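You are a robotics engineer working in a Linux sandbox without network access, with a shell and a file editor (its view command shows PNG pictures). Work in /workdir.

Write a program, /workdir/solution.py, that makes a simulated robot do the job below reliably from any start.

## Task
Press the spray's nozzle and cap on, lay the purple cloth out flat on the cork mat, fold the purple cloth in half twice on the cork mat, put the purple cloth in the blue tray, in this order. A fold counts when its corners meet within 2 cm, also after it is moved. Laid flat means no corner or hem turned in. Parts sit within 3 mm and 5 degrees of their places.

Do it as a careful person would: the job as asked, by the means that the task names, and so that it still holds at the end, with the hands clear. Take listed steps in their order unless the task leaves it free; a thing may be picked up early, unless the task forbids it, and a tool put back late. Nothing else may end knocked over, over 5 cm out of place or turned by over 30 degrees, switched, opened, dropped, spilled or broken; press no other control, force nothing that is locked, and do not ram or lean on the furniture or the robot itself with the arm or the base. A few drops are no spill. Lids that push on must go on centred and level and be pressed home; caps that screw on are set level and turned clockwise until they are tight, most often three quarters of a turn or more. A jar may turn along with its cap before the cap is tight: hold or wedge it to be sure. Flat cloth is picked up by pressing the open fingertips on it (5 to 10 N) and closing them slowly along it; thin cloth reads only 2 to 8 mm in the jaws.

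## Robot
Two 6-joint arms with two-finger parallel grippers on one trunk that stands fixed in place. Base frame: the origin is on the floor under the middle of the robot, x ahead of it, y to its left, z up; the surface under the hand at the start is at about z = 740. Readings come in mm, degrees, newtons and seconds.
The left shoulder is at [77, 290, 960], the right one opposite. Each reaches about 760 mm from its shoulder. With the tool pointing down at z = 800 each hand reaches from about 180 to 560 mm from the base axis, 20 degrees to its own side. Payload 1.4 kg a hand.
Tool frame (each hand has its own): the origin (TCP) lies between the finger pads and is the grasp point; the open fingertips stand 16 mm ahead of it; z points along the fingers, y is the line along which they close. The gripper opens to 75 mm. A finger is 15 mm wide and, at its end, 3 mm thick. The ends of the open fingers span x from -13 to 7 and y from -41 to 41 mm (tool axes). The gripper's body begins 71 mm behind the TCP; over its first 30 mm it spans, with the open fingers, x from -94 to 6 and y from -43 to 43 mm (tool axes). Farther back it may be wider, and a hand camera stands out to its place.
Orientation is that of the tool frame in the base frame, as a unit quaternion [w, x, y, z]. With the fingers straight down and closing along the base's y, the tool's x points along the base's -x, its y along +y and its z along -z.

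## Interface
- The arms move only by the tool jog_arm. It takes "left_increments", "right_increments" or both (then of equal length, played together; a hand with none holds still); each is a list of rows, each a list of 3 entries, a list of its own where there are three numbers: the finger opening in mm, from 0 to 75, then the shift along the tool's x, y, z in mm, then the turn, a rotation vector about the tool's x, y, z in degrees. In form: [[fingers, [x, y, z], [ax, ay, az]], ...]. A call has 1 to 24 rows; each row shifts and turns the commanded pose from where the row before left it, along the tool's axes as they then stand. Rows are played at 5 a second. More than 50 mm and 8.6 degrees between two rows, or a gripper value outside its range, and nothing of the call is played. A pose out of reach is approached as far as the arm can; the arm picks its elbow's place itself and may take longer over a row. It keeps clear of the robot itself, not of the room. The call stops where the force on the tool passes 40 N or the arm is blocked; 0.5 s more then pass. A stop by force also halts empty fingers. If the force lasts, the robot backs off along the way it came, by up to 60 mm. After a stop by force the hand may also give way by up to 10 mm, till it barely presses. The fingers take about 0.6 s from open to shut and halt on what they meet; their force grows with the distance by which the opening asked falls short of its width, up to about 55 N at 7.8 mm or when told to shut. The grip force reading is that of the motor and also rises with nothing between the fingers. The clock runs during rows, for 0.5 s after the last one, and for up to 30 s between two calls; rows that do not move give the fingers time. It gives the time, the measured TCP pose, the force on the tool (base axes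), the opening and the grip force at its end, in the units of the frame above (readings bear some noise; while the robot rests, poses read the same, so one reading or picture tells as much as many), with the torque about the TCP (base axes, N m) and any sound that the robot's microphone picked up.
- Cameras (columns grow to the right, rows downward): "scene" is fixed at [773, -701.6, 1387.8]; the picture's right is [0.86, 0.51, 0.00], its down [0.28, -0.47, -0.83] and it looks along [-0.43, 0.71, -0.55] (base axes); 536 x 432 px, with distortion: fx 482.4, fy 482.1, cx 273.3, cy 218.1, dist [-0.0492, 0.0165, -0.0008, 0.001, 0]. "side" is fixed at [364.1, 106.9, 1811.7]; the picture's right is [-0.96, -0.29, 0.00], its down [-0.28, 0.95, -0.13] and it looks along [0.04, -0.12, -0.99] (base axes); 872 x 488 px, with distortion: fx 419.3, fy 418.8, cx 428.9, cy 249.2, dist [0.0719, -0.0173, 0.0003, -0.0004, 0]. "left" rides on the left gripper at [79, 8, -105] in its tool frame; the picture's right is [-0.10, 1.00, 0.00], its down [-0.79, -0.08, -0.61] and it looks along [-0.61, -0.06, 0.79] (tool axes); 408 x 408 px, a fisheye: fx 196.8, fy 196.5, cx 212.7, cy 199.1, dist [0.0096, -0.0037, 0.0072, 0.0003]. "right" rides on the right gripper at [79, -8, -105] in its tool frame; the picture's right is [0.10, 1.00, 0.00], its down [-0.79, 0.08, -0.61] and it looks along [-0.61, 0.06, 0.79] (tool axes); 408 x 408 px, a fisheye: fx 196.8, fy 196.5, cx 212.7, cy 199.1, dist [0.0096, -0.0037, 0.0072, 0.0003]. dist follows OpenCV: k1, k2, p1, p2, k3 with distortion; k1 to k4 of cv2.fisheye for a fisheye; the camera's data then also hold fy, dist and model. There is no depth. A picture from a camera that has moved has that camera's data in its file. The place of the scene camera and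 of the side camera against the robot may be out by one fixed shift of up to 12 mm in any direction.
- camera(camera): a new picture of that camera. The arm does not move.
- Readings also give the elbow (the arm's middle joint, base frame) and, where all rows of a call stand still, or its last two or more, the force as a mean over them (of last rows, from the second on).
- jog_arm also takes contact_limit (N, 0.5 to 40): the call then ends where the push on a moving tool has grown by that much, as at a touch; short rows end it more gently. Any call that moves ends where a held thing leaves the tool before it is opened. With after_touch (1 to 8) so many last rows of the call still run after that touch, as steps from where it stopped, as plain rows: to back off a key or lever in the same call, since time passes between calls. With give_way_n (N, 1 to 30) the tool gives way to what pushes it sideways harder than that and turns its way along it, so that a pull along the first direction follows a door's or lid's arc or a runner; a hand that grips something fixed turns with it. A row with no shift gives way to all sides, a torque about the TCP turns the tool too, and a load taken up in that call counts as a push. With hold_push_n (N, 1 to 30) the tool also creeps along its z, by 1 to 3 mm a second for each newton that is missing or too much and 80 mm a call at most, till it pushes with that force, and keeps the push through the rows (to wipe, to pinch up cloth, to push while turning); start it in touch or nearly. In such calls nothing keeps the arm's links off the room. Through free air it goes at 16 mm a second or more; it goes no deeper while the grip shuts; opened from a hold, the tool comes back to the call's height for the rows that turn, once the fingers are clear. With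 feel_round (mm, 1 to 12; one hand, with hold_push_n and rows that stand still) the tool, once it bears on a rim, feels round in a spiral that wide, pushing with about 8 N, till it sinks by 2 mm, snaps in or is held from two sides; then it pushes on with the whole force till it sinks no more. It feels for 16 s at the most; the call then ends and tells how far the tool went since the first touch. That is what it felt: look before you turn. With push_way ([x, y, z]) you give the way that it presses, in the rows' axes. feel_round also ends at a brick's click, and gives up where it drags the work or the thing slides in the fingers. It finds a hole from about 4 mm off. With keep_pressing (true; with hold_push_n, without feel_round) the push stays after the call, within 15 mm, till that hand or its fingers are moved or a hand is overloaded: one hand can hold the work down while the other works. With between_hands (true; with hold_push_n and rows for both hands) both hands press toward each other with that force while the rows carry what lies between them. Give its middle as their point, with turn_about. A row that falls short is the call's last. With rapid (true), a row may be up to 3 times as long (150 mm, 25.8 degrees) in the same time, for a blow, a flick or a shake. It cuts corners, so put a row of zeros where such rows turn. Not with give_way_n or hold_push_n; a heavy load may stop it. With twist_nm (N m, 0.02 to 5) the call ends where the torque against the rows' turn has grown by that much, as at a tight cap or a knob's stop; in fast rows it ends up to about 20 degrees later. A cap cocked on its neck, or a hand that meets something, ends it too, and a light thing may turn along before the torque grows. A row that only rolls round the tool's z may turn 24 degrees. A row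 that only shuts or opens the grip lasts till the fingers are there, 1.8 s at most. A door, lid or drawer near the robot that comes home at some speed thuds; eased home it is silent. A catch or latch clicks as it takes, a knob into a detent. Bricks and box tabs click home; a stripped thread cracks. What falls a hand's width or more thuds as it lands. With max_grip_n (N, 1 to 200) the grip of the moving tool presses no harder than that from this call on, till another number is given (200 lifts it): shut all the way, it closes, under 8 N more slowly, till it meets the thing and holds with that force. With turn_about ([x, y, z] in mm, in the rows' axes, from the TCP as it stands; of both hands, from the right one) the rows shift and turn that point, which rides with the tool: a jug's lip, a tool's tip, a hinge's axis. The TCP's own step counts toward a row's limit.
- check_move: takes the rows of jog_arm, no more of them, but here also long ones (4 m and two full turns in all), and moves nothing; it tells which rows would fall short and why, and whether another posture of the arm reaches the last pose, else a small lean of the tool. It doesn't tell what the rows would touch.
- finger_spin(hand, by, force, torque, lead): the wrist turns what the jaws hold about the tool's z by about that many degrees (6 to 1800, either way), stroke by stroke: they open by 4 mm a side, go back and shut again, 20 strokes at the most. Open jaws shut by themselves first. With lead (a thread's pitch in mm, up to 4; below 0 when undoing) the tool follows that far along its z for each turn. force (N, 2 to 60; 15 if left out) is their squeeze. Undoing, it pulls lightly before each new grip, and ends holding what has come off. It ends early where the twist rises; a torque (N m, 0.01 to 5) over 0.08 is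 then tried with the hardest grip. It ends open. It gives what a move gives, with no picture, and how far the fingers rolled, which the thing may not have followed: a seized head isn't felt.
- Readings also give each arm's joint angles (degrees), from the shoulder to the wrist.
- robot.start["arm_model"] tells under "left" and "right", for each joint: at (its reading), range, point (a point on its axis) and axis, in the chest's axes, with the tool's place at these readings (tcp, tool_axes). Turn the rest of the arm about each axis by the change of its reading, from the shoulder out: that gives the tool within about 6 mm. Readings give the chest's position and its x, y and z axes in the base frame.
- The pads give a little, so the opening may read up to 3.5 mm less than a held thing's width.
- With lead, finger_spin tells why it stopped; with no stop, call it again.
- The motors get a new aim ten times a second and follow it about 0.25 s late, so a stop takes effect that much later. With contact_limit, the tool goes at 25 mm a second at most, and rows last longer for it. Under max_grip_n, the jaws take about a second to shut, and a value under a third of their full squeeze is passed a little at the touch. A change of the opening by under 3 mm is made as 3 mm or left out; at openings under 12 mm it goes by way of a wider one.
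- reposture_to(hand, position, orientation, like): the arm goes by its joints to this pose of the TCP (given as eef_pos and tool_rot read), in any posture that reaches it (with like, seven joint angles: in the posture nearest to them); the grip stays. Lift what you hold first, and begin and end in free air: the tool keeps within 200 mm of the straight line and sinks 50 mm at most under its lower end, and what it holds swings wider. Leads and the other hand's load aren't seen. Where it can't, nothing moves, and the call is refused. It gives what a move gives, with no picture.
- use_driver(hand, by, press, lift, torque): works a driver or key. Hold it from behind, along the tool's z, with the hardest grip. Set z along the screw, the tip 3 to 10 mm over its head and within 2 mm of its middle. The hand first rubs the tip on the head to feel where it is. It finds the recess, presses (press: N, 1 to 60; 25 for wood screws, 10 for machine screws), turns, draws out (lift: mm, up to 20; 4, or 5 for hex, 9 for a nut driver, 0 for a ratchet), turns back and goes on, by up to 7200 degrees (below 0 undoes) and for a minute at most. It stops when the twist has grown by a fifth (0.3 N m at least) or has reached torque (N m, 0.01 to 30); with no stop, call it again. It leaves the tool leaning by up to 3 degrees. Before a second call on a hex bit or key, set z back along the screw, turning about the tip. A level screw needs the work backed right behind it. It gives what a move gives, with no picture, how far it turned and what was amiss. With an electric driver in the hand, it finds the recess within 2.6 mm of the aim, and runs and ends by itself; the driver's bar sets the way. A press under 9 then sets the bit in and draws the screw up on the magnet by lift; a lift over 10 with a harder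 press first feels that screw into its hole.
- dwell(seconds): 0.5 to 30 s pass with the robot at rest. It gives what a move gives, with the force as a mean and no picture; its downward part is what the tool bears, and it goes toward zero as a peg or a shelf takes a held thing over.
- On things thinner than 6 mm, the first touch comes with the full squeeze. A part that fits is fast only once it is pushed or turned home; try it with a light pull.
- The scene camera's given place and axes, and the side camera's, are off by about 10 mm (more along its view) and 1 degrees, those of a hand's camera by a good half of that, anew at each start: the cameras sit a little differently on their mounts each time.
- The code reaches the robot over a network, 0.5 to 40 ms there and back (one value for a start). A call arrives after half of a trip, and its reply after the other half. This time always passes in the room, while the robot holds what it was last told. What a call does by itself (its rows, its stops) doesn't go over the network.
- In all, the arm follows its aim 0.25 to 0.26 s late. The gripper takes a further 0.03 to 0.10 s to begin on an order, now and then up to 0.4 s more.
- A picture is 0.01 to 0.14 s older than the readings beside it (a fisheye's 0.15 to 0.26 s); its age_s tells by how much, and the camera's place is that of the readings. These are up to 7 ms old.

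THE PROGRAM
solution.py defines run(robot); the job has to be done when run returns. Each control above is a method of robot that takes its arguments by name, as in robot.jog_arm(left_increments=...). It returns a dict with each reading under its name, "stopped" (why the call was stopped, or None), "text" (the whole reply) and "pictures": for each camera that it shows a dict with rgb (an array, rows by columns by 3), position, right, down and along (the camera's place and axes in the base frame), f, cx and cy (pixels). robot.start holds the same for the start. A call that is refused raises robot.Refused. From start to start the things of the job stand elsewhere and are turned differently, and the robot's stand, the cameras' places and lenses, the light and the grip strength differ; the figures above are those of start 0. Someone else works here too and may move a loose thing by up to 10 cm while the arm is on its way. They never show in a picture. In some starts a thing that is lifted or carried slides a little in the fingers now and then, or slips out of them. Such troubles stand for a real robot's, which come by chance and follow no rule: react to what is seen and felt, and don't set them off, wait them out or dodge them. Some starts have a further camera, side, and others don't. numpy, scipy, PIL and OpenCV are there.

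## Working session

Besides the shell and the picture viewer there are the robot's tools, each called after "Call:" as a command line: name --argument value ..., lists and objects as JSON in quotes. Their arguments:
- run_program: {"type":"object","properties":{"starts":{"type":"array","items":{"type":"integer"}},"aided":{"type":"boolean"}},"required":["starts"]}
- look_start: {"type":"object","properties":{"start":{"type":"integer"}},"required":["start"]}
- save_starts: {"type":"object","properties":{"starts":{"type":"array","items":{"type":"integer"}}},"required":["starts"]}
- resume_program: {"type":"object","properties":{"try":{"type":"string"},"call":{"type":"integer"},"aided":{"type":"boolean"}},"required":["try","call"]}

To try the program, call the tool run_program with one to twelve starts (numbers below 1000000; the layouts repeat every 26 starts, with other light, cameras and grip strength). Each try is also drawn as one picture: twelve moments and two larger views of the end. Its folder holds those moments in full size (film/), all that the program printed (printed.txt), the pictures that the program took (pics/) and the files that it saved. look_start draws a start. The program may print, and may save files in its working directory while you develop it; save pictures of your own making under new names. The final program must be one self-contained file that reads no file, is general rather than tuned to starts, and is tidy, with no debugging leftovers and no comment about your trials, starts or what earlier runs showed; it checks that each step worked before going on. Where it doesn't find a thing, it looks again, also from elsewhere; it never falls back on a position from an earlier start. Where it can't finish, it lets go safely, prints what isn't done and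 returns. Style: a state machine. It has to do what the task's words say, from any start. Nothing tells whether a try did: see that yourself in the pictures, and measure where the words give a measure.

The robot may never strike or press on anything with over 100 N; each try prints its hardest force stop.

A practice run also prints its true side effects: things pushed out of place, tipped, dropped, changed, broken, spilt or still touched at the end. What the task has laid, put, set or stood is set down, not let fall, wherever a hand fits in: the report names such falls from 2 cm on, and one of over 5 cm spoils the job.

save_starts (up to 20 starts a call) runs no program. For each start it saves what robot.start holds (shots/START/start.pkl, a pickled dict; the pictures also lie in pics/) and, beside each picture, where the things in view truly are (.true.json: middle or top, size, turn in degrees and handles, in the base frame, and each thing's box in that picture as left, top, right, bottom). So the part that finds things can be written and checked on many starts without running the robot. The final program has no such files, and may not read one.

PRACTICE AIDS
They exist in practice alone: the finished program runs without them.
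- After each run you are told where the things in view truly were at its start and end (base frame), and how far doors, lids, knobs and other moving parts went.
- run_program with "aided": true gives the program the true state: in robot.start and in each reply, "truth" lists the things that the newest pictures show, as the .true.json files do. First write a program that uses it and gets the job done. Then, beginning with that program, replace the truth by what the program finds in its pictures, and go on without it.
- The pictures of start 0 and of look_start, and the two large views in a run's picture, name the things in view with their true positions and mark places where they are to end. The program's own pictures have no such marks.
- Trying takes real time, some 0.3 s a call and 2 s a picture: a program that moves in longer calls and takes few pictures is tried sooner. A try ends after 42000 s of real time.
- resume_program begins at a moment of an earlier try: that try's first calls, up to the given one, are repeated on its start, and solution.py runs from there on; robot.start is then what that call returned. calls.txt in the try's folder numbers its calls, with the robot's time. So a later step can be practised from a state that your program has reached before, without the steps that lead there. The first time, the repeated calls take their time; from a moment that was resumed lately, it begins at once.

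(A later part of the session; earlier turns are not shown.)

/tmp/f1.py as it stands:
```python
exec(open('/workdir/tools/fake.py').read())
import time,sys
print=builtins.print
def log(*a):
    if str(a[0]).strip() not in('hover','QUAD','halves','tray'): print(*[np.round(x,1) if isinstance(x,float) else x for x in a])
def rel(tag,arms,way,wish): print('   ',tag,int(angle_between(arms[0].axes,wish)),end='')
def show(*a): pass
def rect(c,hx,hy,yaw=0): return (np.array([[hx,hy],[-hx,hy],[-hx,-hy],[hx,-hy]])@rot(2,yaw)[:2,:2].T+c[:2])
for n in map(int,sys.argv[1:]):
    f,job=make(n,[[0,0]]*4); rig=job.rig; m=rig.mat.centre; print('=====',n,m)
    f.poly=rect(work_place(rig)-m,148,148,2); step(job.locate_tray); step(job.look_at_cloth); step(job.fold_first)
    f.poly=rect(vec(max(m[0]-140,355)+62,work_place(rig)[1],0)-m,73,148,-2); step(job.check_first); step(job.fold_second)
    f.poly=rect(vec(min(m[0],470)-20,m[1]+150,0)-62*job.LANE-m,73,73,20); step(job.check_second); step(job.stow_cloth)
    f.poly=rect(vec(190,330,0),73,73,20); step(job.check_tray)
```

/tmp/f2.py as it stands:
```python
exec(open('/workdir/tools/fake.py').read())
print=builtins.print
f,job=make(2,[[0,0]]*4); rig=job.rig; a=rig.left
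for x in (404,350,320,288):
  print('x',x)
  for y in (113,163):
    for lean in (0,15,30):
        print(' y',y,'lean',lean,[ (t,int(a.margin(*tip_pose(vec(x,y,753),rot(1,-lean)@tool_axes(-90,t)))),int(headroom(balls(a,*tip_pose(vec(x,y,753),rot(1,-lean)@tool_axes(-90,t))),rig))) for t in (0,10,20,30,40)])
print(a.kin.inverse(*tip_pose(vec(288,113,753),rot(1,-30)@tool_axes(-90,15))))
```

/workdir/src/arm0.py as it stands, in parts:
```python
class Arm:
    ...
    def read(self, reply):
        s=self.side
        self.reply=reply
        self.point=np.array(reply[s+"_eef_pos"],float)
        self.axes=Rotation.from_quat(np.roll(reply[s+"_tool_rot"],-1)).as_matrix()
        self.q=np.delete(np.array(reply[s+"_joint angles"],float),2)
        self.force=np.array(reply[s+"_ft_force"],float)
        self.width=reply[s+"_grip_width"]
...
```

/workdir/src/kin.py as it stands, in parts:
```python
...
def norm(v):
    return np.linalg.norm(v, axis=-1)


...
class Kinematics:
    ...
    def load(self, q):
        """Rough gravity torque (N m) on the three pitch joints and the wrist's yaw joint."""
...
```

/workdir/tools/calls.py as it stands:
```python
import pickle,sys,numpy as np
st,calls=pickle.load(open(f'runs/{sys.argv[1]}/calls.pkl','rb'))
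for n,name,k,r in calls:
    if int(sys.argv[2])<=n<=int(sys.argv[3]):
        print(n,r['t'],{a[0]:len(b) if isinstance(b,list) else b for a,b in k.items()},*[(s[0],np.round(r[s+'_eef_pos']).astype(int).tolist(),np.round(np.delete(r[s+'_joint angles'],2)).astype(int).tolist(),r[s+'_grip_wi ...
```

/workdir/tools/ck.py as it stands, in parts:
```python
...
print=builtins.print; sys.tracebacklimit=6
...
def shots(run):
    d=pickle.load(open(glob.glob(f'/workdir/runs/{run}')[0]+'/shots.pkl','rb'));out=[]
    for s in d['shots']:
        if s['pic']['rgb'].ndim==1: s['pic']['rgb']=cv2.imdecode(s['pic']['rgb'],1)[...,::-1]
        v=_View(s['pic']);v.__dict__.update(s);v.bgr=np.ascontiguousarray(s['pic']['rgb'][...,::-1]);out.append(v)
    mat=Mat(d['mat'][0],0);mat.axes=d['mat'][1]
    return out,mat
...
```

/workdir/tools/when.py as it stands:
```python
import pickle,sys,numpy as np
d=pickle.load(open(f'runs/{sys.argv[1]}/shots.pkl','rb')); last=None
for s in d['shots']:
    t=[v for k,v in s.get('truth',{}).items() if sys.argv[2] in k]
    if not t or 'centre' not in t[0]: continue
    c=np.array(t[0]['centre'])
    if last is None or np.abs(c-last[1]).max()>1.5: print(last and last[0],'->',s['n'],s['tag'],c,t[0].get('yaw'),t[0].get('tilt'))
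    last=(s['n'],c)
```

```bash
cd /workdir && cat tools/f1.py | cut -c1-240; V=8 python3 tools/f1.py 117_ | cut -c1-250
```

```text
# usage: f1.py RUNGLOB : fold 1 per hand: sight (true corner - seen), grip (corner - tip), down and laid (top - bottom; onward, inward, z), bottom shift
import sys,glob,re,numpy as np
def nums(s): return [float(x) for x in re.findall(r'-?\d+\.?\d*',s)]
def cs(s): return {int(k):np.array(nums(v)) for k,v in re.findall(r'(\d):\[([^]]*)\]',s)}
def hands(l): return {m[1]:(float(m[2]),cs(m[3])) for m in re.finditer(r'([lr]) w(\d+\.\d) \([^)]*\)((?: \d:\[[^]]*\])*)',l)}
I=lambda a:str(np.round(a).astype(int).tolist()).replace(' ','')
if __name__=='__main__':
 rows=[]
 for g in sys.argv[1:]:
  for d in sorted(glob.glob(f'/workdir/runs/{g}*')):
    on=False
    for l in open(d+'/dev.txt'):
        if 'TRUE look' in l: o=nums(l.split('look')[1])[0]
        if 'STATE fold_first' in l: on=True; v=''; H={}; S=[]
        if 'DRAW fold1' in l: v=re.sub(r"[' {}]|\.0",'',l.split('fold1')[1].strip())
        if on:
            if ' corner [' in l: S.append(cs(l))
            for t in('pulled','down','laid'):
                if f' {t} l' in l: H[t]=hands(l)
            if 'MISS1' in l and 'laid' in H:
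                on=False; s=''
                for n,a in enumerate('lr'):
                    w,c=H['pulled'][a]
                    if len(c)!=1 or len(H['down'][a][1])<2 or len(H['laid'][a][1])<2: s+=' | ?'; continue
                    k=list(c)[0]; b=[j for j in H['laid'][a][1] if j!=k][0]; D,L=H['down'][a][1],H['laid'][a][1]
                    s+=f' | w{w} s{I(S[n].get(k,0))} g{I(c[k])} dn{I((D[k]-D[b])[:2])} ld{I(L[k]-L[b])} b{I(D[b][:2])}{I(L[b][:2])}'
                    rows.append(np.r_[n,w,c[k],L[k]-L[b],L[k],L[b]])
                print(d.split('/')[-1].replace('_start','/'),o,v[:int(__import__('os').environ.get('V',40))],s)
 R=np.array(rows)
 for n in (0,1):
    r=R[R[:,0]==n]; m=np.median(r,0); s=1.48*np.median(abs(r-m),0); print('lr'[n],len(r),'g',I(m[2:5]),I(s[2:5]),'miss',I(m[5:8]),I(s[5:8]),'top',I(m[8:11]),I(s[8:11]),'bottom',I(m[11:]),I(s[11:]))
117/14 0.99 sw1:24  | w1.8 s[1,-1,4] g[1,-17,10] dn[6,6] ld[-16,9,0] b[1,2][2,1] | w1.3 s[15,3,1] g[1,-1,11] dn[13,6] ld[-20,1,4] b[-6,-3][-6,-3]
117/14 0.96 sw1:24  | w1.4 s[1,2,3] g[1,-6,1] dn[9,18] ld[-3,9,-1] b[7,-2][7,-4] | w1.8 s[-2,8,15] g[5,6,14] dn[23,7] ld[12,3,11] b[-14,1][-14,0]
117/15 0.97 sw1:24  | w2.1 s[2,-1,7] g[1,-5,9] dn[7,17] ld[-31,14,0] b[1,1][2,0] | w1.0 s[1,0,2] g[0,-7,4] dn[13,-7] ld[8,-15,6] b[-2,4][-2,4]
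117/15 0.98 sw1:8  | w1.8 s[2,-1,9] g[1,7,15] dn[5,27] ld[-12,13,-5] b[2,0][2,0] | w1.8 s[0,-3,11] g[1,-16,8] dn[10,-15] ld[-4,-7,6] b[-1,1][-2,2]
117/15 0.95 sw1:24  | w1.4 s[7,2,1] g[1,2,10] dn[9,21] ld[-16,14,9] b[1,0][3,-1] | w1.8 s[1,-3,4] g[1,-15,12] dn[6,-11] ld[-28,-10,3] b[1,-1][1,-2]
117/16 0.94 sw1:24  | w1.8 s[2,-3,1] g[0,-9,-1] dn[14,10] ld[6,9,13] b[0,0][2,-3] | w2.1 s[0,0,2] g[1,-11,1] dn[13,-10] ld[4,-4,0] b[1,0][1,-5]
117/18 0.97 sw1:8  | w1.6 s[1,-1,1] g[1,-4,-3] dn[8,18] ld[16,8,5] b[3,-3][7,-5] | w2.0 s[2,-1,1] g[0,-16,13] dn[13,-10] ld[19,18,40] b[0,-4][1,-4]
117/18 0.99 sw1:24  | w1.9 s[-1,-2,8] g[1,-9,8] dn[10,14] ld[-9,7,-5] b[3,-4][4,-4] | w1.8 s[0,6,10] g[0,-3,9] dn[9,-4] ld[-2,-5,5] b[0,2][1,2]
117/18 0.98 sw1:24  | w1.8 s[4,3,1] g[0,-3,3] dn[9,17] ld[0,19,12] b[1,3][0,2] | w2.2 s[3,-3,1] g[0,-16,0] dn[14,-14] ld[-3,-7,22] b[-2,4][-2,2]
117/20 0.96 sw1:8  | w1.7 s[3,-1,12] g[0,-15,-7] dn[12,8] ld[11,9,11] b[1,-3][2,-2] | w1.7 s[1,1,1] g[0,-4,0] dn[16,0] ld[34,-2,6] b[-1,0][0,0]
117/20 0.99 sw1:24  | w1.7 s[1,1,9] g[1,2,15] dn[4,23] ld[50,26,7] b[4,0][4,0] | w1.7 s[1,-1,6] g[0,-12,8] dn[3,-20] ld[-30,-13,-9] b[7,12][6,12]
117/20 0.97 sw1:8  | w1.7 s[0,-2,5] g[0,-9,10] dn[5,12] ld[-42,17,-5] b[3,-3][3,-1] | w2.0 s[2,8,2] g[0,-2,3] dn[12,0] ld[4,-2,10] b[0,0][0,0]
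117/21 0.94 sw1:8  | w1.6 s[0,-1,9] g[3,-13,11] dn[9,2] ld[0,1,10] b[5,4][2,4] | w2.0 s[-1,-1,1] g[0,-2,1] dn[15,3] ld[16,-2,14] b[-3,-3][-3,-3]
117/21 0.96 sw1:24  | w1.6 s[0,3,8] g[3,3,14] dn[8,30] ld[-23,23,0] b[3,0][4,0] | w2.0 s[-2,-1,8] g[3,-7,6] dn[13,-3] ld[-20,-5,1] b[2,0][-5,4]
117/21 0.96 sw1:24  | w1.6 s[1,-2,8] g[3,-2,12] dn[10,23] ld[-29,13,4] b[1,-3][1,-3] | w1.6 s[-1,1,1] g[1,-1,2] dn[15,0] ld[-5,8,11] b[-2,0][1,-3]
117/22 0.94 sw1:24  | w1.9 s[2,5,1] g[0,-4,1] dn[11,19] ld[-12,22,7] b[3,-1][3,-1] | w2.6 s[2,0,1] g[0,-12,0] dn[12,-7] ld[-14,-6,12] b[0,-2][5,-4]
117/22 0.97 sw1:24  | w1.5 s[3,-1,1] g[0,-10,-1] dn[15,0] ld[0,2,4] b[1,6][1,6] | w1.9 s[2,-1,7] g[3,-12,8] dn[16,-12] ld[9,-12,-1] b[-7,-1][-8,-1]
117/22 0.97 sw1:24  | w1.9 s[0,2,1] g[1,-1,1] dn[13,18] ld[-2,17,11] b[1,-1][0,-1] | w2.2 s[0,-1,1] g[5,-9,13] dn[8,-9] ld[-2,2,11] b[0,0][0,-1]
117/22 0.95 sw1:8  | w1.9 s[1,-2,0] g[1,-12,-1] dn[12,-4] ld[4,-4,-3] b[0,11][-5,8] | w1.5 s[4,1,11] g[2,-12,7] dn[18,-14] ld[4,-9,0] b[-4,1][-3,0]
117/22 0.96 sw1:24  | w1.9 s[2,-4,10] g[3,-16,13] dn[9,4] ld[-3,6,5] b[4,-1][3,-2] | w1.9 s[0,9,1] g[2,-3,2] dn[21,2] ld[12,-1,20] b[-7,-2][-9,-1]
117/23 0.97 sw1:24  | w1.5 s[-3,6,19] g[1,5,15] dn[7,29] ld[-32,28,0] b[1,4][1,3] | w2.2 s[2,-1,11] g[0,-13,5] dn[8,-1] ld[-16,-6,2] b[1,-1][1,-2]
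117/23 0.99 sw1:24  | w1.5 s[0,-1,1] g[1,-7,10] dn[5,13] ld[-16,24,2] b[3,2][4,0] | w1.1 s[1,0,3] g[0,-7,1] dn[8,-4] ld[7,-13,6] b[3,1][2,-3]
117/23 0.98 sw1:24  | w2.0 s[2,-1,1] g[0,-6,10] dn[13,15] ld[22,20,12] b[1,1][4,0] | w1.8 s[1,0,9] g[-2,-10,-4] dn[16,-5] ld[52,1,-1] b[-1,0][3,-4]
117/23 0.99 sw1:24  | w1.8 s[-1,0,2] g[0,-15,4] dn[18,4] ld[4,3,2] b[1,1][1,0] | w1.8 s[-1,1,1] g[1,-12,10] dn[6,-9] ld[-4,-4,1] b[3,1][2,0]
117/25 0.96 sw1:8  | w1.8 s[0,1,7] g[1,-4,3] dn[9,16] ld[-7,10,5] b[1,0][1,-3] | w2.2 s[12,3,1] g[0,-11,0] dn[14,-12] ld[16,3,21] b[-4,4][-12,4]
117/25 0.98 sw1:24  | w1.8 s[2,-3,1] g[-1,-18,3] dn[11,-3] ld[-20,0,11] b[1,2][1,1] | w1.6 s[0,0,5] g[1,-10,11] dn[1,2] ld[-17,2,3] b[7,-11][4,-11]
117/25 0.97 sw1:8  | w1.9 s[1,1,1] g[1,-2,0] dn[7,19] ld[-14,10,-7] b[4,-4][3,-10] | w1.9 s[-1,0,2] g[1,-5,-1] dn[15,-5] ld[14,-4,10] b[-2,1][-2,1]
117/8 0.98 sw1:8  | w1.8 s[0,0,3] g[2,-2,17] dn[4,19] ld[-14,7,1] b[4,-1][7,-2] | w1.5 s[1,-2,1] g[1,-17,8] dn[10,-10] ld[-9,0,8] b[0,-1][0,-1]
117/8 0.96 sw1:8  | w1.5 s[1,-1,1] g[0,-14,-1] dn[6,9] ld[-11,10,-1] b[7,-4][8,-5] | w2.4 s[2,1,3] g[0,3,14] dn[17,13] ld[3,5,6] b[-2,-5][-2,-6]
l 29 g [1,-6,8] [1,6,9] miss [-9,10,4] [13,6,7] top [-5,8,7] [12,7,6] bottom [2,-1,1] [1,3,0]
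r 29 g [1,-10,6] [1,7,7] miss [3,-4,6] [13,7,7] top [-1,-3,8] [10,3,6] bottom [0,-1,1] [3,3,0]
```

```bash
cd /workdir && cat > /tmp/t.py <<'EOF'
import pickle,glob,numpy as np
for d in sorted(glob.glob('runs/117_start*'))[:12]:
    S=pickle.load(open(d+'/shots.pkl','rb'))['shots']; 
    for i,s in enumerate(S):
        if s['tag']=='down' and S[i-1]['tag']=='corner' and s['arms']['left'][1]<5:
            t=[v for k,v in s['truth'].items() if 'cloth' in k][0]; u=[v for k,v in S[i+1]['truth'].items() if 'cloth' in k][0]
            if d.endswith('14'): print(t)
            print(d[-7:],s['n'],t['centre'],t.get('size'),t['top_z'],'|',S[i+1]['tag'],u['centre'],u.get('size'),u['top_z'],np.round(np.array(u['own_corners'])[:,0]-np.array(t['own_corners'])[:,0]))
EOF
python3 /tmp/t.py | cut -c1-600; cat tools/hs.py; tools/py tools/hs.py laid 117_start20
```

```text
{'name': 'purple cloth', 'centre': [436.0, -56.0, 749.0], 'corners': [[356.0, -198.0, 744.0], [483.0, -208.0, 760.0], [508.0, 91.0, 745.0], [379.0, 99.0, 755.0]], 'top_z': 769.0, 'own_corners': [[487.0, -202.0, 749.0], [475.0, -195.0, 768.0], [502.0, 86.0, 768.0], [508.0, 91.0, 745.0]], 'lies_open': 0.47}
start14 434 [436.0, -56.0, 749.0] None 769.0 | laid [437.0, -55.0, 746.0] None 758.0 [ 0. 32. 20. -1.]
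{'name': 'purple cloth', 'centre': [449.0, -44.0, 748.0], 'corners': [[383.0, 105.0, 759.0], [380.0, -194.0, 754.0], [522.0, -186.0, 744.0], [516.0, 104.0, 749.0]], 'top_z': 770.0, 'own_corners': [[522.0, -186.0, 744.0], [516.0, 104.0, 749.0], [505.0, 88.0, 756.0], [500.0, -177.0, 770.0]], 'lies_open': 0.48}
start14 678 [449.0, -44.0, 748.0] None 770.0 | laid [449.0, -43.0, 746.0] None 758.0 [ 0.  0. 13. 10.]
start15 497 [370.0, -44.0, 748.0] None 770.0 | laid [372.0, -45.0, 747.0] None 760.0 [ 0.  5. 37. -1.]
start15 596 [365.0, -46.0, 748.0] None 769.0 | laid [366.0, -45.0, 747.0] None 762.0 [15.  1.  0. 17.]
start15 832 [361.0, -53.0, 747.0] None 767.0 | laid [363.0, -53.0, 746.0] None 764.0 [34. 22. -2.  0.]
start16 380 [396.0, 24.0, 746.0] None 764.0 | laid [394.0, 24.0, 746.0] None 759.0 [-2.  0.  9.  5.]
start18 425 [378.0, 48.0, 747.0] None 769.0 | laid [376.0, 50.0, 747.0] None 784.0 [ -4.  -1.  -6. -11.]
start18 608 [386.0, 24.0, 747.0] None 767.0 | laid [385.0, 25.0, 746.0] None 758.0 [18. 10. -1. -1.]
start18 882 [364.0, 18.0, 748.0] None 769.0 | laid [367.0, 18.0, 747.0] None 772.0 [18. 10.  0.  0.]
start20 680 [381.0, 19.0, 749.0] None 770.0 | laid [381.0, 19.0, 748.0] None 767.0 [  0.  -1.  -1. -19.]
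start20 790 [366.0, 38.0, 748.0] None 770.0 | laid [367.0, 37.0, 748.0] None 767.0 [  0. -46.  34.   1.]
start20 888 [372.0, 14.0, 749.0] None 765.0 | laid [374.0, 14.0, 747.0] None 761.0 [47.  0.  0.  8.]
start21 554 [447.0, -98.0, 750.0] None 772.0 | laid [444.0, -97.0, 746.0] None 762.0 [12.  3.  0.  0.]
start21 711 [445.0, -54.0, 748.0] None 769.0 | laid [450.0, -55.0, 747.0] None 763.0 [-1. 30. 40.  7.]
start21 810 [444.0, -55.0, 748.0] None 768.0 | laid [445.0, -53.0, 746.0] None 758.0 [39.  0. -3. 17.]
start21 923 [443.0, -57.0, 747.0] None 768.0 | laid [443.0, -56.0, 746.0] None 775.0 [ 1.  3. -3. -3.]
start22 518 [448.0, -41.0, 748.0] None 766.0 | laid [449.0, -41.0, 747.0] None 759.0 [ 0. -5. 21. 23.]
start22 584 [445.0, -25.0, 747.0] None 763.0 | laid [446.0, -25.0, 746.0] None 760.0 [15.  8.  1.  0.]
start22 685 [440.0, -21.0, 747.0] None 766.0 | laid [439.0, -20.0, 746.0] None 759.0 [ 1.  0. 11. 16.]
start22 751 [437.0, -30.0, 747.0] None 768.0 | laid [439.0, -29.0, 747.0] None 760.0 [13. 13. -1.  5.]
start22 887 [460.0, -68.0, 749.0] None 769.0 | laid [458.0, -68.0, 746.0] None 764.0 [13.  1.  2. 11.]
start23 450 [401.0, -7.0, 748.0] None 769.0 | laid [404.0, -9.0, 746.0] None 759.0 [ 0. 39. 24.  0.]
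start23 583 [398.0, -12.0, 748.0] None 768.0 | laid [398.0, -14.0, 746.0] None 763.0 [-1.  1.  2. 21.]
start23 660 [416.0, -20.0, 747.0] None 765.0 | laid [412.0, -20.0, 746.0] None 761.0 [-12. -40.  -4.  -3.]
start23 768 [404.0, -4.0, 747.0] None 765.0 | laid [405.0, -2.0, 746.0] None 760.0 [ 0.  1. 11. 14.]
start25 579 [389.0, -10.0, 751.0] None 781.0 | laid [391.0, -9.0, 749.0] None 781.0 [17.  1.  8.  7.]
start25 677 [392.0, 16.0, 747.0] None 770.0 | laid [394.0, 16.0, 746.0] None 767.0 [ 0. 31. 21.  3.]
start25 835 [393.0, 1.0, 747.0] None 767.0 | laid [392.0, 1.0, 746.0] None 758.0 [23.  1.  0.  1.]
_start8 608 [366.0, -39.0, 747.0] None 772.0 | laid [367.0, -38.0, 746.0] None 760.0 [18. 14. -3.  0.]
_start8 890 [368.0, -72.0, 747.0] None 765.0 | laid [367.0, -72.0, 746.0] None 759.0 [ 0. -1. 16. 14.]
exec(open('/workdir/tools/ck.py').read())
import re
ims=[];lab=[]
for r in sys.argv[2:]:
    S,mat=shots(r)
    for v in S:
        if v.tag and re.search(sys.argv[1],v.tag) and v.fisheye:
            ims.append(cv2.resize(v.bgr[110:290,110:310],None,fx=3,fy=3,interpolation=cv2.INTER_CUBIC)); lab.append(f'{r[-7:]} {v.n} {v.tag}')
mont(ims,'view/a.png',4,480,lab)
```

View /workdir/view/a.png

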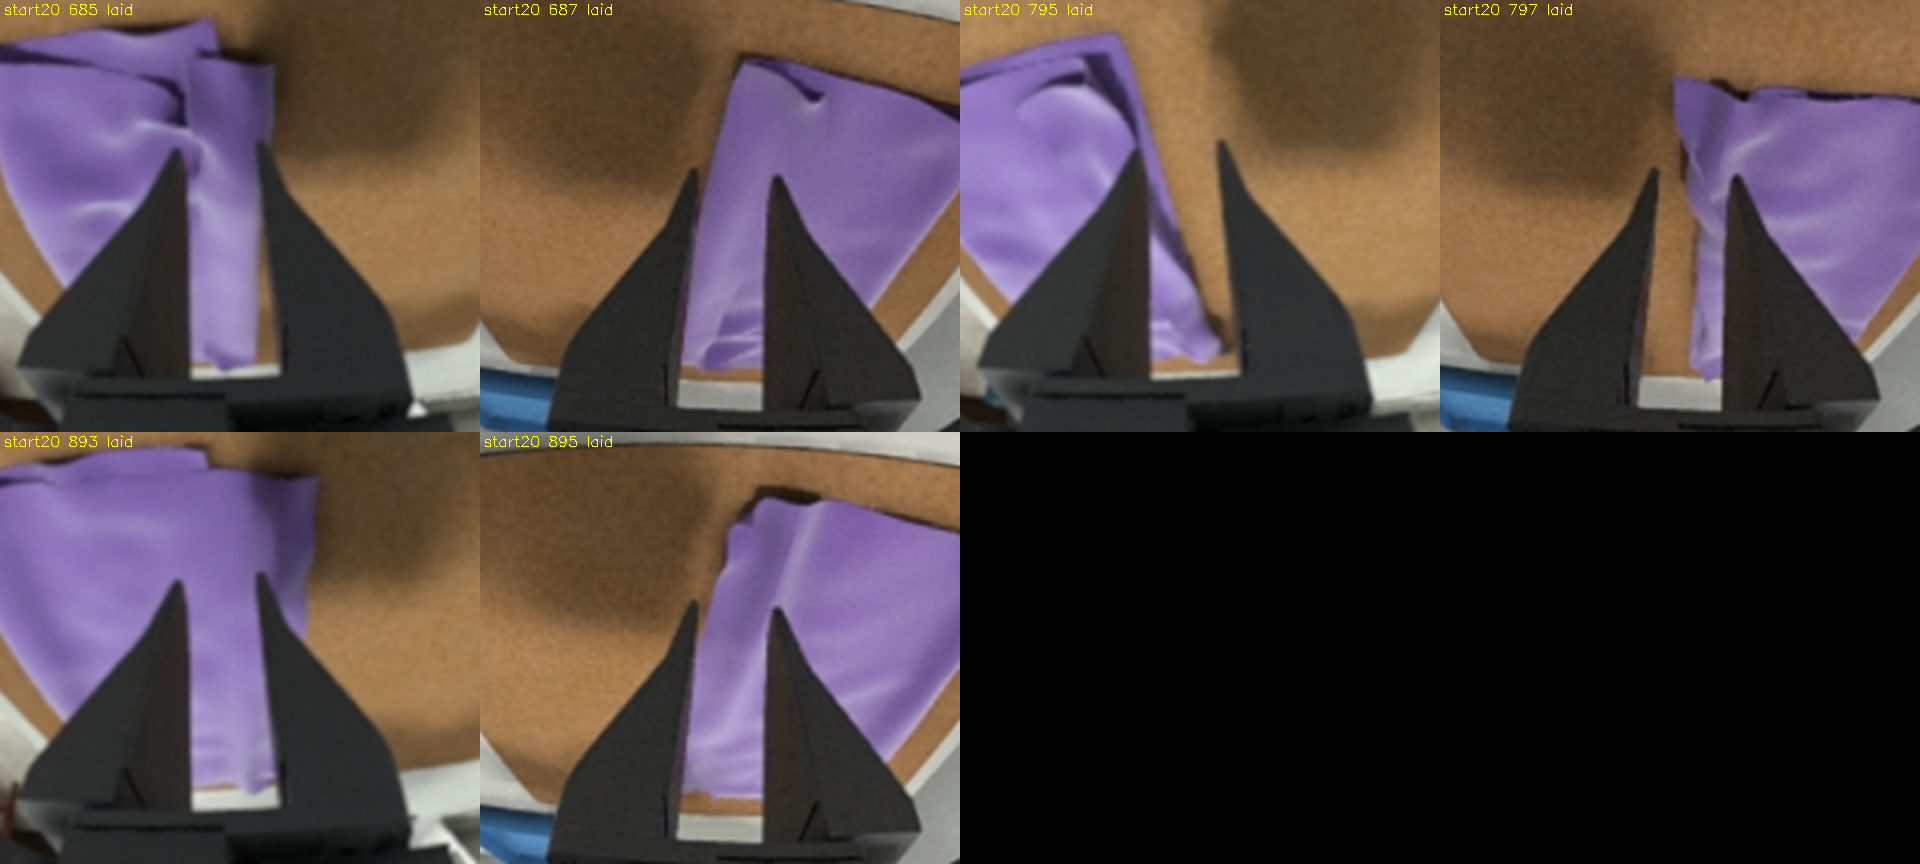

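```bash
cd /workdir && cat > /tmp/t.py <<'EOF'
import pickle,glob,numpy as np,sys
R=[]
for d in sorted(glob.glob('runs/117_start*')+glob.glob('runs/114_start*')+glob.glob('runs/100_start*')):
    try: S=pickle.load(open(d+'/shots.pkl','rb'))['shots']
    except Exception: continue
    for i,s in enumerate(S[:-1]):
        if s['tag']=='down' and S[i-1]['tag']=='corner' and s['arms']['left'][1]<5 and S[i+1]['tag']=='laid':
            t=[v for k,v in s['truth'].items() if 'cloth' in k][0]; u=[v for k,v in S[i+1]['truth'].items() if 'cloth' in k][0]
            p=[v for k,v in S[i-3]['truth'].items() if 'cloth' in k][0]
            P=np.array(p['own_corners']); O=np.array(t['own_corners']); U=np.array(u['own_corners']); o=np.argsort(-P[:,0]); row=''
            for sg in (1,-1):
                b=max(o[:2],key=lambda k:sg*P[k,1]); tp=max(o[2:],key=lambda k:sg*P[k,1])
                c0,c1=[max(np.array(x['corners']),key=lambda c:sg*c[1]-c[0]) for x in (t,u)]
                row+=f' | len {O[b,0]-c0[0]:.0f} -> {U[b,0]-c1[0]:.0f} z{c0[2]-743:.0f} top {U[tp,0]-c1[0]:.0f} over {U[tp,0]-U[b,0]:.0f} sum {U[b,0]+U[tp,0]-2*c1[0]:.0f} z {U[tp,2]-743:.0f}'
                R.append((O[b,0]-c0[0],U[b,0]-c1[0],U[tp,0]-U[b,0]))
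            print(d[5:],s['n'],row)
R=np.array(R); print(np.corrcoef(R.T).round(2))
EOF
python3 /tmp/t.py | cut -c1-200
```

```text
114_start11 528  | len 148 -> 146 z1 top 137 over -9 sum 283 z 3 | len 131 -> 131 z6 top 119 over -12 sum 250 z 15
114_start11 739  | len 125 -> 133 z18 top 141 over 8 sum 274 z 13 | len 134 -> 137 z15 top 127 over -10 sum 264 z 16
114_start12 676  | len 137 -> 135 z14 top 144 over 9 sum 279 z 12 | len 128 -> 144 z8 top 140 over -4 sum 284 z 13
114_start17 568  | len 139 -> 132 z11 top 134 over 2 sum 266 z 9 | len 134 -> 135 z14 top 135 over 0 sum 270 z 8
114_start17 677  | len 137 -> 140 z15 top 135 over -5 sum 275 z 7 | len 146 -> 135 z1 top 137 over 2 sum 272 z 9
114_start19 423  | len 123 -> 129 z1 top 137 over 8 sum 266 z 15 | len 143 -> 142 z11 top 139 over -3 sum 281 z 5
114_start19 622  | len 113 -> 110 z9 top 99 over -11 sum 209 z 12 | len 118 -> 118 z1 top 150 over 32 sum 268 z 1
114_start19 728  | len 128 -> 126 z1 top 136 over 10 sum 262 z 20 | len 133 -> 133 z2 top 133 over 0 sum 266 z 6
114_start21 768  | len 125 -> 132 z1 top 133 over 1 sum 265 z 16 | len 133 -> 133 z1 top 141 over 8 sum 274 z 1
114_start24 633  | len 137 -> 141 z14 top 139 over -2 sum 280 z 2 | len 124 -> 126 z1 top 138 over 12 sum 264 z 1
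114_start5 517  | len 127 -> 128 z1 top 123 over -5 sum 251 z 9 | len 131 -> 132 z1 top 143 over 11 sum 275 z 6
114_start7 623  | len 130 -> 129 z1 top 156 over 27 sum 285 z 6 | len 126 -> 123 z14 top 151 over 28 sum 274 z 1
114_start7 691  | len 132 -> 130 z1 top 141 over 11 sum 271 z 19 | len 133 -> 132 z1 top 141 over 9 sum 273 z 10
117_start14 434  | len 129 -> 132 z12 top 147 over 15 sum 279 z 1 | len 131 -> 131 z1 top 151 over 20 sum 282 z 8
117_start14 678  | len 133 -> 136 z16 top 138 over 2 sum 274 z 4 | len 142 -> 147 z11 top 135 over -12 sum 282 z 12
117_start15 497  | len 128 -> 126 z11 top 157 over 31 sum 283 z 1 | len 141 -> 143 z13 top 135 over -8 sum 278 z 7
117_start15 596  | len 129 -> 129 z9 top 141 over 12 sum 270 z 2 | len 139 -> 138 z13 top 141 over 3 sum 279 z 7
117_start15 832  | len 125 -> 123 z13 top 140 over 17 sum 263 z 10 | len 129 -> 129 z1 top 158 over 29 sum 287 z 4
117_start16 380  | len 130 -> 134 z1 top 128 over -6 sum 262 z 16 | len 145 -> 145 z1 top 141 over -4 sum 286 z 7
117_start18 425  | len 103 -> 104 z15 top 88 over -16 sum 192 z 6 | len 121 -> 120 z15 top 102 over -18 sum 222 z 41
117_start18 608  | len 129 -> 129 z2 top 138 over 9 sum 267 z 3 | len 143 -> 142 z4 top 144 over 2 sum 286 z 6
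117_start18 882  | len 116 -> 117 z7 top 119 over 2 sum 236 z 13 | len 116 -> 116 z2 top 121 over 5 sum 237 z 22
117_start20 680  | len 100 -> 100 z7 top 89 over -11 sum 189 z 12 | len 117 -> 116 z1 top 82 over -34 sum 198 z 7
117_start20 790  | len 116 -> 116 z1 top 66 over -50 sum 182 z 9 | len 115 -> 116 z12 top 146 over 30 sum 262 z 1
117_start20 888  | len 109 -> 110 z6 top 151 over 41 sum 261 z 2 | len 133 -> 133 z1 top 129 over -4 sum 262 z 11
117_start21 554  | len 125 -> 135 z7 top 135 over 0 sum 270 z 11 | len 128 -> 143 z1 top 127 over -16 sum 270 z 18
117_start21 711  | len 130 -> 124 z8 top 147 over 23 sum 271 z 1 | len 130 -> 131 z1 top 151 over 20 sum 282 z 9
117_start21 810  | len 127 -> 130 z13 top 158 over 28 sum 288 z 5 | len 132 -> 129 z1 top 134 over 5 sum 263 z 12
117_start21 923  | len 122 -> 122 z16 top 115 over -7 sum 237 z 32 | len 132 -> 129 z1 top 101 over -28 sum 230 z 17
117_start22 518  | len 124 -> 128 z11 top 140 over 12 sum 268 z 12 | len 132 -> 129 z1 top 142 over 13 sum 271 z 13
117_start22 584  | len 125 -> 125 z1 top 125 over 0 sum 250 z 15 | len 146 -> 147 z1 top 138 over -9 sum 285 z 3
117_start22 685  | len 131 -> 132 z0 top 132 over 0 sum 264 z 12 | len 143 -> 143 z1 top 145 over 2 sum 288 z 12
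117_start22 751  | len 123 -> 126 z2 top 122 over -4 sum 248 z 8 | len 149 -> 148 z-1 top 144 over -4 sum 292 z 5
117_start22 887  | len 135 -> 139 z14 top 142 over 3 sum 281 z 6 | len 131 -> 143 z14 top 131 over -12 sum 274 z 21
117_start23 450  | len 117 -> 117 z1 top 149 over 32 sum 266 z 1 | len 132 -> 132 z1 top 148 over 16 sum 280 z 4
117_start23 583  | len 128 -> 128 z11 top 145 over 17 sum 273 z 7 | len 143 -> 145 z5 top 138 over -7 sum 283 z 7
117_start23 660  | len 115 -> 114 z5 top 92 over -22 sum 206 z 18 | len 133 -> 131 z1 top 79 over -52 sum 210 z 4
117_start23 768  | len 129 -> 131 z10 top 127 over -4 sum 258 z 3 | len 140 -> 140 z12 top 144 over 4 sum 284 z 5
117_start25 579  | len 123 -> 127 z14 top 133 over 6 sum 260 z 6 | len 109 -> 117 z3 top 101 over -16 sum 218 z 22
117_start25 677  | len 130 -> 130 z5 top 150 over 20 sum 280 z 12 | len 123 -> 127 z11 top 144 over 17 sum 271 z 8
117_start25 835  | len 130 -> 131 z2 top 145 over 14 sum 276 z 6 | len 147 -> 147 z1 top 132 over -15 sum 279 z 12
117_start8 608  | len 129 -> 127 z5 top 141 over 14 sum 268 z 9 | len 137 -> 135 z15 top 144 over 9 sum 279 z 9
117_start8 890  | len 132 -> 131 z2 top 142 over 11 sum 273 z 9 | len 134 -> 139 z8 top 136 over -3 sum 275 z 7
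[[ 1.    0.92 -0.06]
 [ 0.92  1.   -0.11]
 [-0.06 -0.11  1.  ]]
```

```bash
cd /workdir; head -3 tools/f2.py tools/f3.py tools/f4.py | cut -c1-260; tools/py tools/f2.py 100_ 114_ 117_ | cut -c1-260
```

```text
==> tools/f2.py <==
# usage: f2.py RUNGLOB : fold 2: lower pair (B-C, goal frame: inward y, inward x) per stage; held pair; result
import sys,glob,re,numpy as np
from f1 import cs,I,nums

==> tools/f3.py <==
# usage: f3.py RUNGLOB : what the two-layer rake does to the far pair
import sys,glob,re,numpy as np
from f1 import cs,I,nums

==> tools/f4.py <==
# usage: f4.py RUNGLOB : fold 2: grip state, then down / laid relative to C (inward y, inward x, z), and C relative to the goal
import sys,glob,re,os,numpy as np
from f1 import cs,I,nums
100/0 lean2:15 n1 D[-1,9,5]A[12,5,14] w2.3 D[-2,-5,11]A[-1,-8,14] [-1,-8][-1,-8][-1,-8][-1,-8][-1,-8][-1,-8][-2,-11][-2,-11] D[2,-7,7]A[-10,-9,0]C[3,8] top 32 M 14
100/1 lean2:40 n2 D[2,5,5]A[11,13,12] w2.4 D[3,-16,-8]A[7,-8,6] [3,-1][3,-1][4,1][3,-1][3,-1][3,-2][4,-5][4,-4] D[-2,-15,8]A[-5,-5,0]C[2,4] top 50 M 17
100/13 lean2:15 n2 D[-1,12,1]A[3,5,13] w2.3 D[-2,4,-3]A[-2,-4,26] [6,-17][6,-17][7,-17][7,-17][7,-17][7,-17][7,-21][7,-20] D[-8,-7,16]A[-31,-14,13]C[8,12] top 29 M 38
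100/18 lean2:15 n1 D[-1,3,1]A[1,4,11] w2.4 D[-3,0,-2]A[-1,-12,14] [12,7][13,7][14,7][14,7][14,7][14,7][14,6][14,5] D[-37,35,16]A[-55,28,3]C[28,-15] top 28 M 72
100/3 lean2:40 n1 D[-4,13,1]A[2,3,9] w2.8 D[-2,5,-1]A[-2,-9,13] [5,-3][5,-3][5,-3][5,-3][5,-3][5,-3][5,-3][2,-3] D[12,3,15]A[5,-7,5]C[0,0] top 26 M 19
100/6 lean2:15 n4 D[4,10,1]A[3,-2,1] w2.6 D[-2,-6,9]A[-2,-13,17] [17,-31][18,-32][18,-31][18,-32][18,-32][18,-32][18,-41][18,-39] D[1,-9,4]A[-6,-17,14]C[-3,17] top 41 M 43
100/9 lean2:40 n1 D[1,7,9]A[15,14,11] w2.3 D[-2,-2,7]A[-2,-4,10] [4,-6][4,-6][3,-6][3,-6][3,-6][3,-6][2,-5][1,-5] D[13,-19,3]A[9,-16,-3]C[-1,7] top 15 M 22
114/11 dip2:2.6 n3 D[5,-1,1]A[1,8,3] w2.2 D[-21,-19,-2]A[-2,-21,2] [27,-11][27,-11][29,-14][29,-14][29,-14][29,-14][29,-16][29,-16] D[-4,3,22]A[-25,5,11]C[3,-1] top 36 M 57
114/11 dip2:2.6 n1 D[1,10,1]A[4,2,13] w2.9 D[-2,-1,0]A[-1,-19,13] [15,10][15,10][14,11][14,11][15,11][15,11][15,0][16,5] D[2,12,17]A[-2,-2,10]C[4,-2] top 22 M 20
114/12 dip2:1.6 n1 D[1,8,1]A[3,-1,12] w2.6 D[-4,0,-1]A[-2,-17,14] [11,4][12,4][13,4][13,4][13,4][13,4][9,3][9,4] D[-4,19,17]A[-19,12,11]C[1,-2] top 28 M 29
114/17 dip2:1.6 n1 D[6,0,1]A[5,5,7] w2.7 D[-3,-6,0]A[2,-23,15] [10,-1][11,-1][11,-2][11,-2][11,-2][11,-2][8,-2][5,-2] D[15,0,13]A[-2,-14,5]C[4,1] top 30 M 23
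114/19 dip2:1.6 n1 D[1,10,9]A[7,1,15] w2.5 D[-1,-16,18]A[1,-27,22] [15,-5][15,-5][16,-6][16,-6][16,-6][16,-6][16,-10][16,-9] D[-8,1,4]A[-1,-11,-2]C[7,0] top 39 M 27
114/21 dip2:1.6 n1 D[5,8,5]A[8,7,16] w2.0 D[-10,-10,-4]A[-2,2,6] [8,-12][8,-13][8,-13][8,-13][8,-13][8,-13][7,-14][7,-15] D[19,2,8]A[-6,2,0]C[-1,11] top 47 M 26
114/24 dip2:2.6 n1 D[7,-2,1]A[4,0,2] w2.0 D[-13,-13,5]A[-1,-14,12] [15,-16][14,-16][14,-16][14,-16][14,-16][14,-17][14,-19][14,-17] D[-6,-12,16]A[-24,-13,3]C[8,6] top 26 M 38
114/7 dip2:2.6 n1 D[-1,19,1]A[2,8,19] w2.5 D[-2,3,-2]A[-3,-17,17] [5,-14][5,-14][6,-13][6,-14][6,-14][6,-14][7,-15][7,-15] D[-7,-4,15]A[-28,-5,0]C[5,12] top 32 M 37
117/14 sw2:28,dip2:0.9 n1 D[-4,17,1]A[5,1,1] w2.3 D[-1,7,7]A[-1,-20,13] [7,-22][7,-22][5,-24][5,-25] D[-6,-3,8]A[-13,-27,1]C[7,19] top 24 M 30
117/14 sw2:10,dip2:1.6 n1 D[1,4,5]A[10,2,4] w3.2 D[-10,-7,-2]A[-1,-14,18] [8,9][8,9][9,8][6,3] D[13,9,23]A[-8,-2,11]C[9,-1] top 24 M 27
117/15 sw2:10,dip2:0.9 n1 D[0,6,7]A[14,-6,2] w2.4 D[-10,-10,-7]A[-11,-13,-35] [-4,-7][-4,-8][-5,-9][-4,-9] D[12,2,4]A[42,30,5]C[8,5] top 32 M 60
117/18 sw2:28,dip2:1.6 n1 D[3,6,8]A[11,-4,3] w2.5 D[-2,-17,4]A[-1,-26,7] [4,-4][5,-4][5,-4][3,-4] D[-3,-3,14]A[10,-14,16]C[14,3] top 31 M 23
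117/18 sw2:28,dip2:0.9 n1 D[-4,18,1]A[15,17,13] w2.4 D[-3,-6,4]A[2,-1,1] [-6,-8][-6,-28][-5,-32][-6,-32] D[-20,-10,14]A[-14,14,0]C[7,28] top 40 M 48
117/21 sw2:28,dip2:0.9 n1 D[5,3,1]A[6,3,11] w2.7 D[-2,-6,-1]A[0,-17,16] [1,15][1,15][-2,12][-13,1] D[-28,2,10]A[-39,-7,0]C[13,-3] top 19 M 40
117/23 sw2:10,dip2:0.9 n1 D[0,0,1]A[3,3,3] w2.4 D[-6,-13,-2]A[-2,-5,-2] [-2,-5][-2,-5][-1,-5][-2,-4] D[4,-4,18]A[6,1,13]C[5,4] top 24 M 18
117/25 sw2:28,dip2:1.6 n1 D[1,26,1]A[1,6,12] w2.2 D[-49,6,-38]A[-2,-6,-2] [15,-37][16,-37][15,-38][16,-37] D[-2,-20,-7]A[-2,-12,9]C[2,20] top 46 M 232
117/25 sw2:28,dip2:1.6 n1 D[-4,18,13]A[5,3,6] w2.6 D[-3,2,12]A[-2,-15,10] [-1,13][1,12][1,13][1,13] D[-7,17,13]A[-2,3,13]C[19,-9] top 23 M 23
117/8 sw2:10,dip2:1.6 n1 D[-3,14,8]A[4,1,9] w2.2 D[-2,-1,12]A[-1,-23,13] [0,-8][0,-9][-1,-8][0,-8] D[6,0,10]A[0,-16,1]C[-1,11] top 28 M 19
28 DAB [[-2,0,13],[-6,-6,4],[6,-8,3]] [[9,6,6],[11,12,6],[9,10,4]]
```

```bash
cd /workdir && cat > /tmp/t2.py <<'EOF'
import pickle,glob,numpy as np,sys,re
R=[]
cl=lambda s:[v for k,v in s['truth'].items() if 'cloth' in k][0]
for d in sorted(glob.glob('runs/117_start*')+glob.glob('runs/114_start*')+glob.glob('runs/100_start*')+glob.glob('runs/116_start*')):
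    try: S=pickle.load(open(d+'/shots.pkl','rb'))['shots']
    except Exception: continue
    prs=[(int(m[1]),eval(m[2])) for m in re.finditer(r'\[(\d+)\]\s+MISS1 (\S+)',open(d+'/dev.txt').read())]
    for i,s in enumerate(S[:-1]):
        if s['tag']=='down' and S[i-1]['tag']=='arc' and S[i+1]['tag']=='laid':
            (a,b),(c,e)=[p for n,p in prs if n<s['n']][-1]
            t,u=cl(s),cl(S[i+1]); O=np.array(t['own_corners'])[[a,b,e,c]]; U=np.array(u['own_corners'])[[a,b,e,c]]
            c0,c1=[max(np.array(x['corners']),key=lambda c:c[1]+c[0]) for x in (t,u)]
            p0,p1=[max(np.array(x['corners']),key=lambda c:c[1]-c[0]) for x in (t,u)]
            print(d[5:],s['n'],'len',c0[1]-O[2:,1].mean(),'->',c1[1]-U[2:,1].mean(),'apex',p1[1]-c1[1],'overDA',U[2:,1].mean()-U[:2,1],'moved',O[:2,1]-U[:2,1],'sum',2*c1[1]-U[:,1].sum()/2,'cen',np.array(u['centre'])-t['centre'],'x',U[:3,0]-U[3,0],'BC y',U[2,1]-U[3,1],'z',U[:,2]-743,'M',int(np.linalg.norm(U[:,None]-U,axis=-1).max()),int(np.linalg.norm((U[:,None]-U)[...,:2],axis=-1).max()))
EOF
python3 /tmp/t2.py | cut -c1-230
```

```text
114_start11 607 len 111.5 -> 111.5 apex 4.0 overDA [18.5 39.5] moved [34. 44.] sum 252.0 cen [-1. -2. -1.] x [-3. -4. 16.] BC y 29.0 z [23. 12.  9.  1.] M 57 57
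114_start11 778 len 130.0 -> 131.0 apex -1.0 overDA [ 6. 11.] moved [10. 10.] sum 270.5 cen [ 0. -1.  0.] x [-12.   2.  -5.] BC y 16.0 z [22. 15. 12.  5.] M 20 20
114_start12 715 len 129.5 -> 129.5 apex 11.0 overDA [ 8.5 23.5] moved [18. 32.] sum 275.0 cen [-1. -1. -1.] x [-19. -13.  -4.] BC y 9.0 z [18. 12. 13.  1.] M 29 29
114_start17 716 len 135.5 -> 134.5 apex -1.0 overDA [-12.5   4.5] moved [-2. 10.] sum 265.0 cen [ 1. -1. -1.] x [ 0. 14.  2.] BC y 5.0 z [15.  7.  2.  2.] M 23 22
114_start19 462 len 124.0 -> 122.0 apex 1.0 overDA [16.  9.] moved [12.  4.] sum 256.5 cen [-1. -2. -2.] x [-1. 11. 10.] BC y 16.0 z [7. 1. 1. 3.] M 27 26
114_start19 787 len 129.0 -> 119.5 apex -12.0 overDA [23.5 37.5] moved [16. 19.] sum 269.5 cen [ 0. -4. -2.] x [ 0. 17. 19.] BC y 21.0 z [12.  7.  1.  1.] M 48 48
114_start21 807 len 131.5 -> 129.0 apex -8.0 overDA [-14.  11.] moved [ 9. 20.] sum 256.5 cen [ 0. -1. -1.] x [-3. -2. 14.] BC y 8.0 z [9. 1. 1. 1.] M 26 25
114_start24 672 len 120.5 -> 120.5 apex -2.0 overDA [12.5 30.5] moved [18. 26.] sum 262.5 cen [ 0. -1. -2.] x [12. 14. 16.] BC y 15.0 z [18.  5.  1.  2.] M 38 38
114_start7 730 len 133.0 -> 129.5 apex -8.0 overDA [10.5 31.5] moved [17. 32.] sum 280.0 cen [ 0. -2. -1.] x [ 4.  5. 15.] BC y 7.0 z [16.  1.  8.  1.] M 37 36
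116_start26 273 len 104.0 -> 104.0 apex 8.0 overDA [-10.  -5.] moved [ 6. -3.] sum 200.5 cen [-1. -2. -1.] x [-17.  -9.  10.] BC y 22.0 z [15.  8. 11.  1.] M 30 27
116_start27 288 len 126.0 -> 125.0 apex 3.0 overDA [27. 33.] moved [29. 21.] sum 280.0 cen [-1. -4. -2.] x [-7. -5.  0.] BC y 12.0 z [15. 11. 14.  1.] M 39 39
116_start29 262 len 129.5 -> 129.5 apex -6.0 overDA [10.5 19.5] moved [ 7. 14.] sum 274.0 cen [ 0.  0. -1.] x [ 2. 14. 11.] BC y 5.0 z [7. 4. 1. 1.] M 22 22
116_start37 231 len 117.0 -> 117.0 apex -7.0 overDA [15. 31.] moved [ 3. 13.] sum 257.0 cen [ 0.  0. -1.] x [-3.  2. 17.] BC y 14.0 z [17.  4.  1.  1.] M 40 40
116_start38 341 len 128.5 -> 111.0 apex 30.0 overDA [25. 35.] moved [27. 35.] sum 252.0 cen [-2. -2. -1.] x [-27. -10.  11.] BC y 0.0 z [13.  2. 16.  2.] M 45 45
116_start43 281 len 121.0 -> 118.5 apex 2.0 overDA [ -5.5 -17.5] moved [14.  0.] sum 225.5 cen [ 0. -3. -2.] x [0. 4. 7.] BC y 1.0 z [ 7. 14.  4.  1.] M 22 18
116_start45 249 len 123.5 -> 124.5 apex 3.0 overDA [-13.5  34.5] moved [-12.  15.] sum 259.5 cen [ 1.  0. -3.] x [ 4. 36. 31.] BC y 7.0 z [6. 4. 1. 1.] M 57 57
117_start14 469 len 129.5 -> 129.5 apex 8.0 overDA [ 8.5 16.5] moved [15. 22.] sum 271.5 cen [ 0.  0. -1.] x [ 3. 26. 25.] BC y 3.0 z [9. 2. 5. 1.] M 30 30
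117_start14 713 len 132.0 -> 132.0 apex -7.0 overDA [-10.  11.] moved [ 7. 12.] sum 264.5 cen [ 0. -1.  0.] x [-9.  2. -3.] BC y 6.0 z [24. 12.  7.  1.] M 27 23
117_start15 631 len 139.5 -> 144.0 apex -18.0 overDA [-14. -43.] moved [13. -3.] sum 259.5 cen [-1.  2.  0.] x [ -3. -32.   9.] BC y -4.0 z [5. 6. 5. 1.] M 60 60
117_start18 643 len 127.5 -> 128.5 apex 0.0 overDA [ 4.5 -7.5] moved [13.  0.] sum 255.5 cen [ 0. -1. -2.] x [ 3. 14.  4.] BC y 3.0 z [15. 17.  1.  1.] M 23 16
117_start18 916 len 118.5 -> 117.5 apex 2.0 overDA [17.5 11.5] moved [31. 12.] sum 249.5 cen [-2. -3. -1.] x [ 10. -14.  32.] BC y -5.0 z [15.  1. 15.  1.] M 48 46
117_start21 589 len 126.5 -> 123.5 apex -22.0 overDA [21.5 32.5] moved [35. 39.] sum 274.0 cen [  2. -11.  -1.] x [ 1. 11.  0.] BC y -13.0 z [11.  1.  1.  1.] M 40 40
117_start23 803 len 140.0 -> 142.5 apex 2.0 overDA [-4.5 -7.5] moved [25. 15.] sum 279.0 cen [ 0.  0. -1.] x [4. 0. 4.] BC y -3.0 z [19. 14.  3.  1.] M 18 9
117_start25 711 len 222.0 -> 220.5 apex -79.0 overDA [-220.5   10.5] moved [ 0. 24.] sum 336.0 cen [ 0. -1.  0.] x [34. 12. 38.] BC y 15.0 z [ 1. 16.  2.  7.] M 232 232
117_start25 870 len 126.0 -> 129.0 apex 14.0 overDA [7. 3.] moved [3. 2.] sum 263.0 cen [1. 0. 0.] x [-18.  -3. -13.] BC y 2.0 z [14. 14. 10.  1.] M 23 18
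117_start8 642 len 141.0 -> 142.0 apex -11.0 overDA [-6. -1.] moved [12. 18.] sum 280.5 cen [-1.  0. -2.] x [-1. 16.  8.] BC y 0.0 z [11.  2.  1.  1.] M 19 17
```

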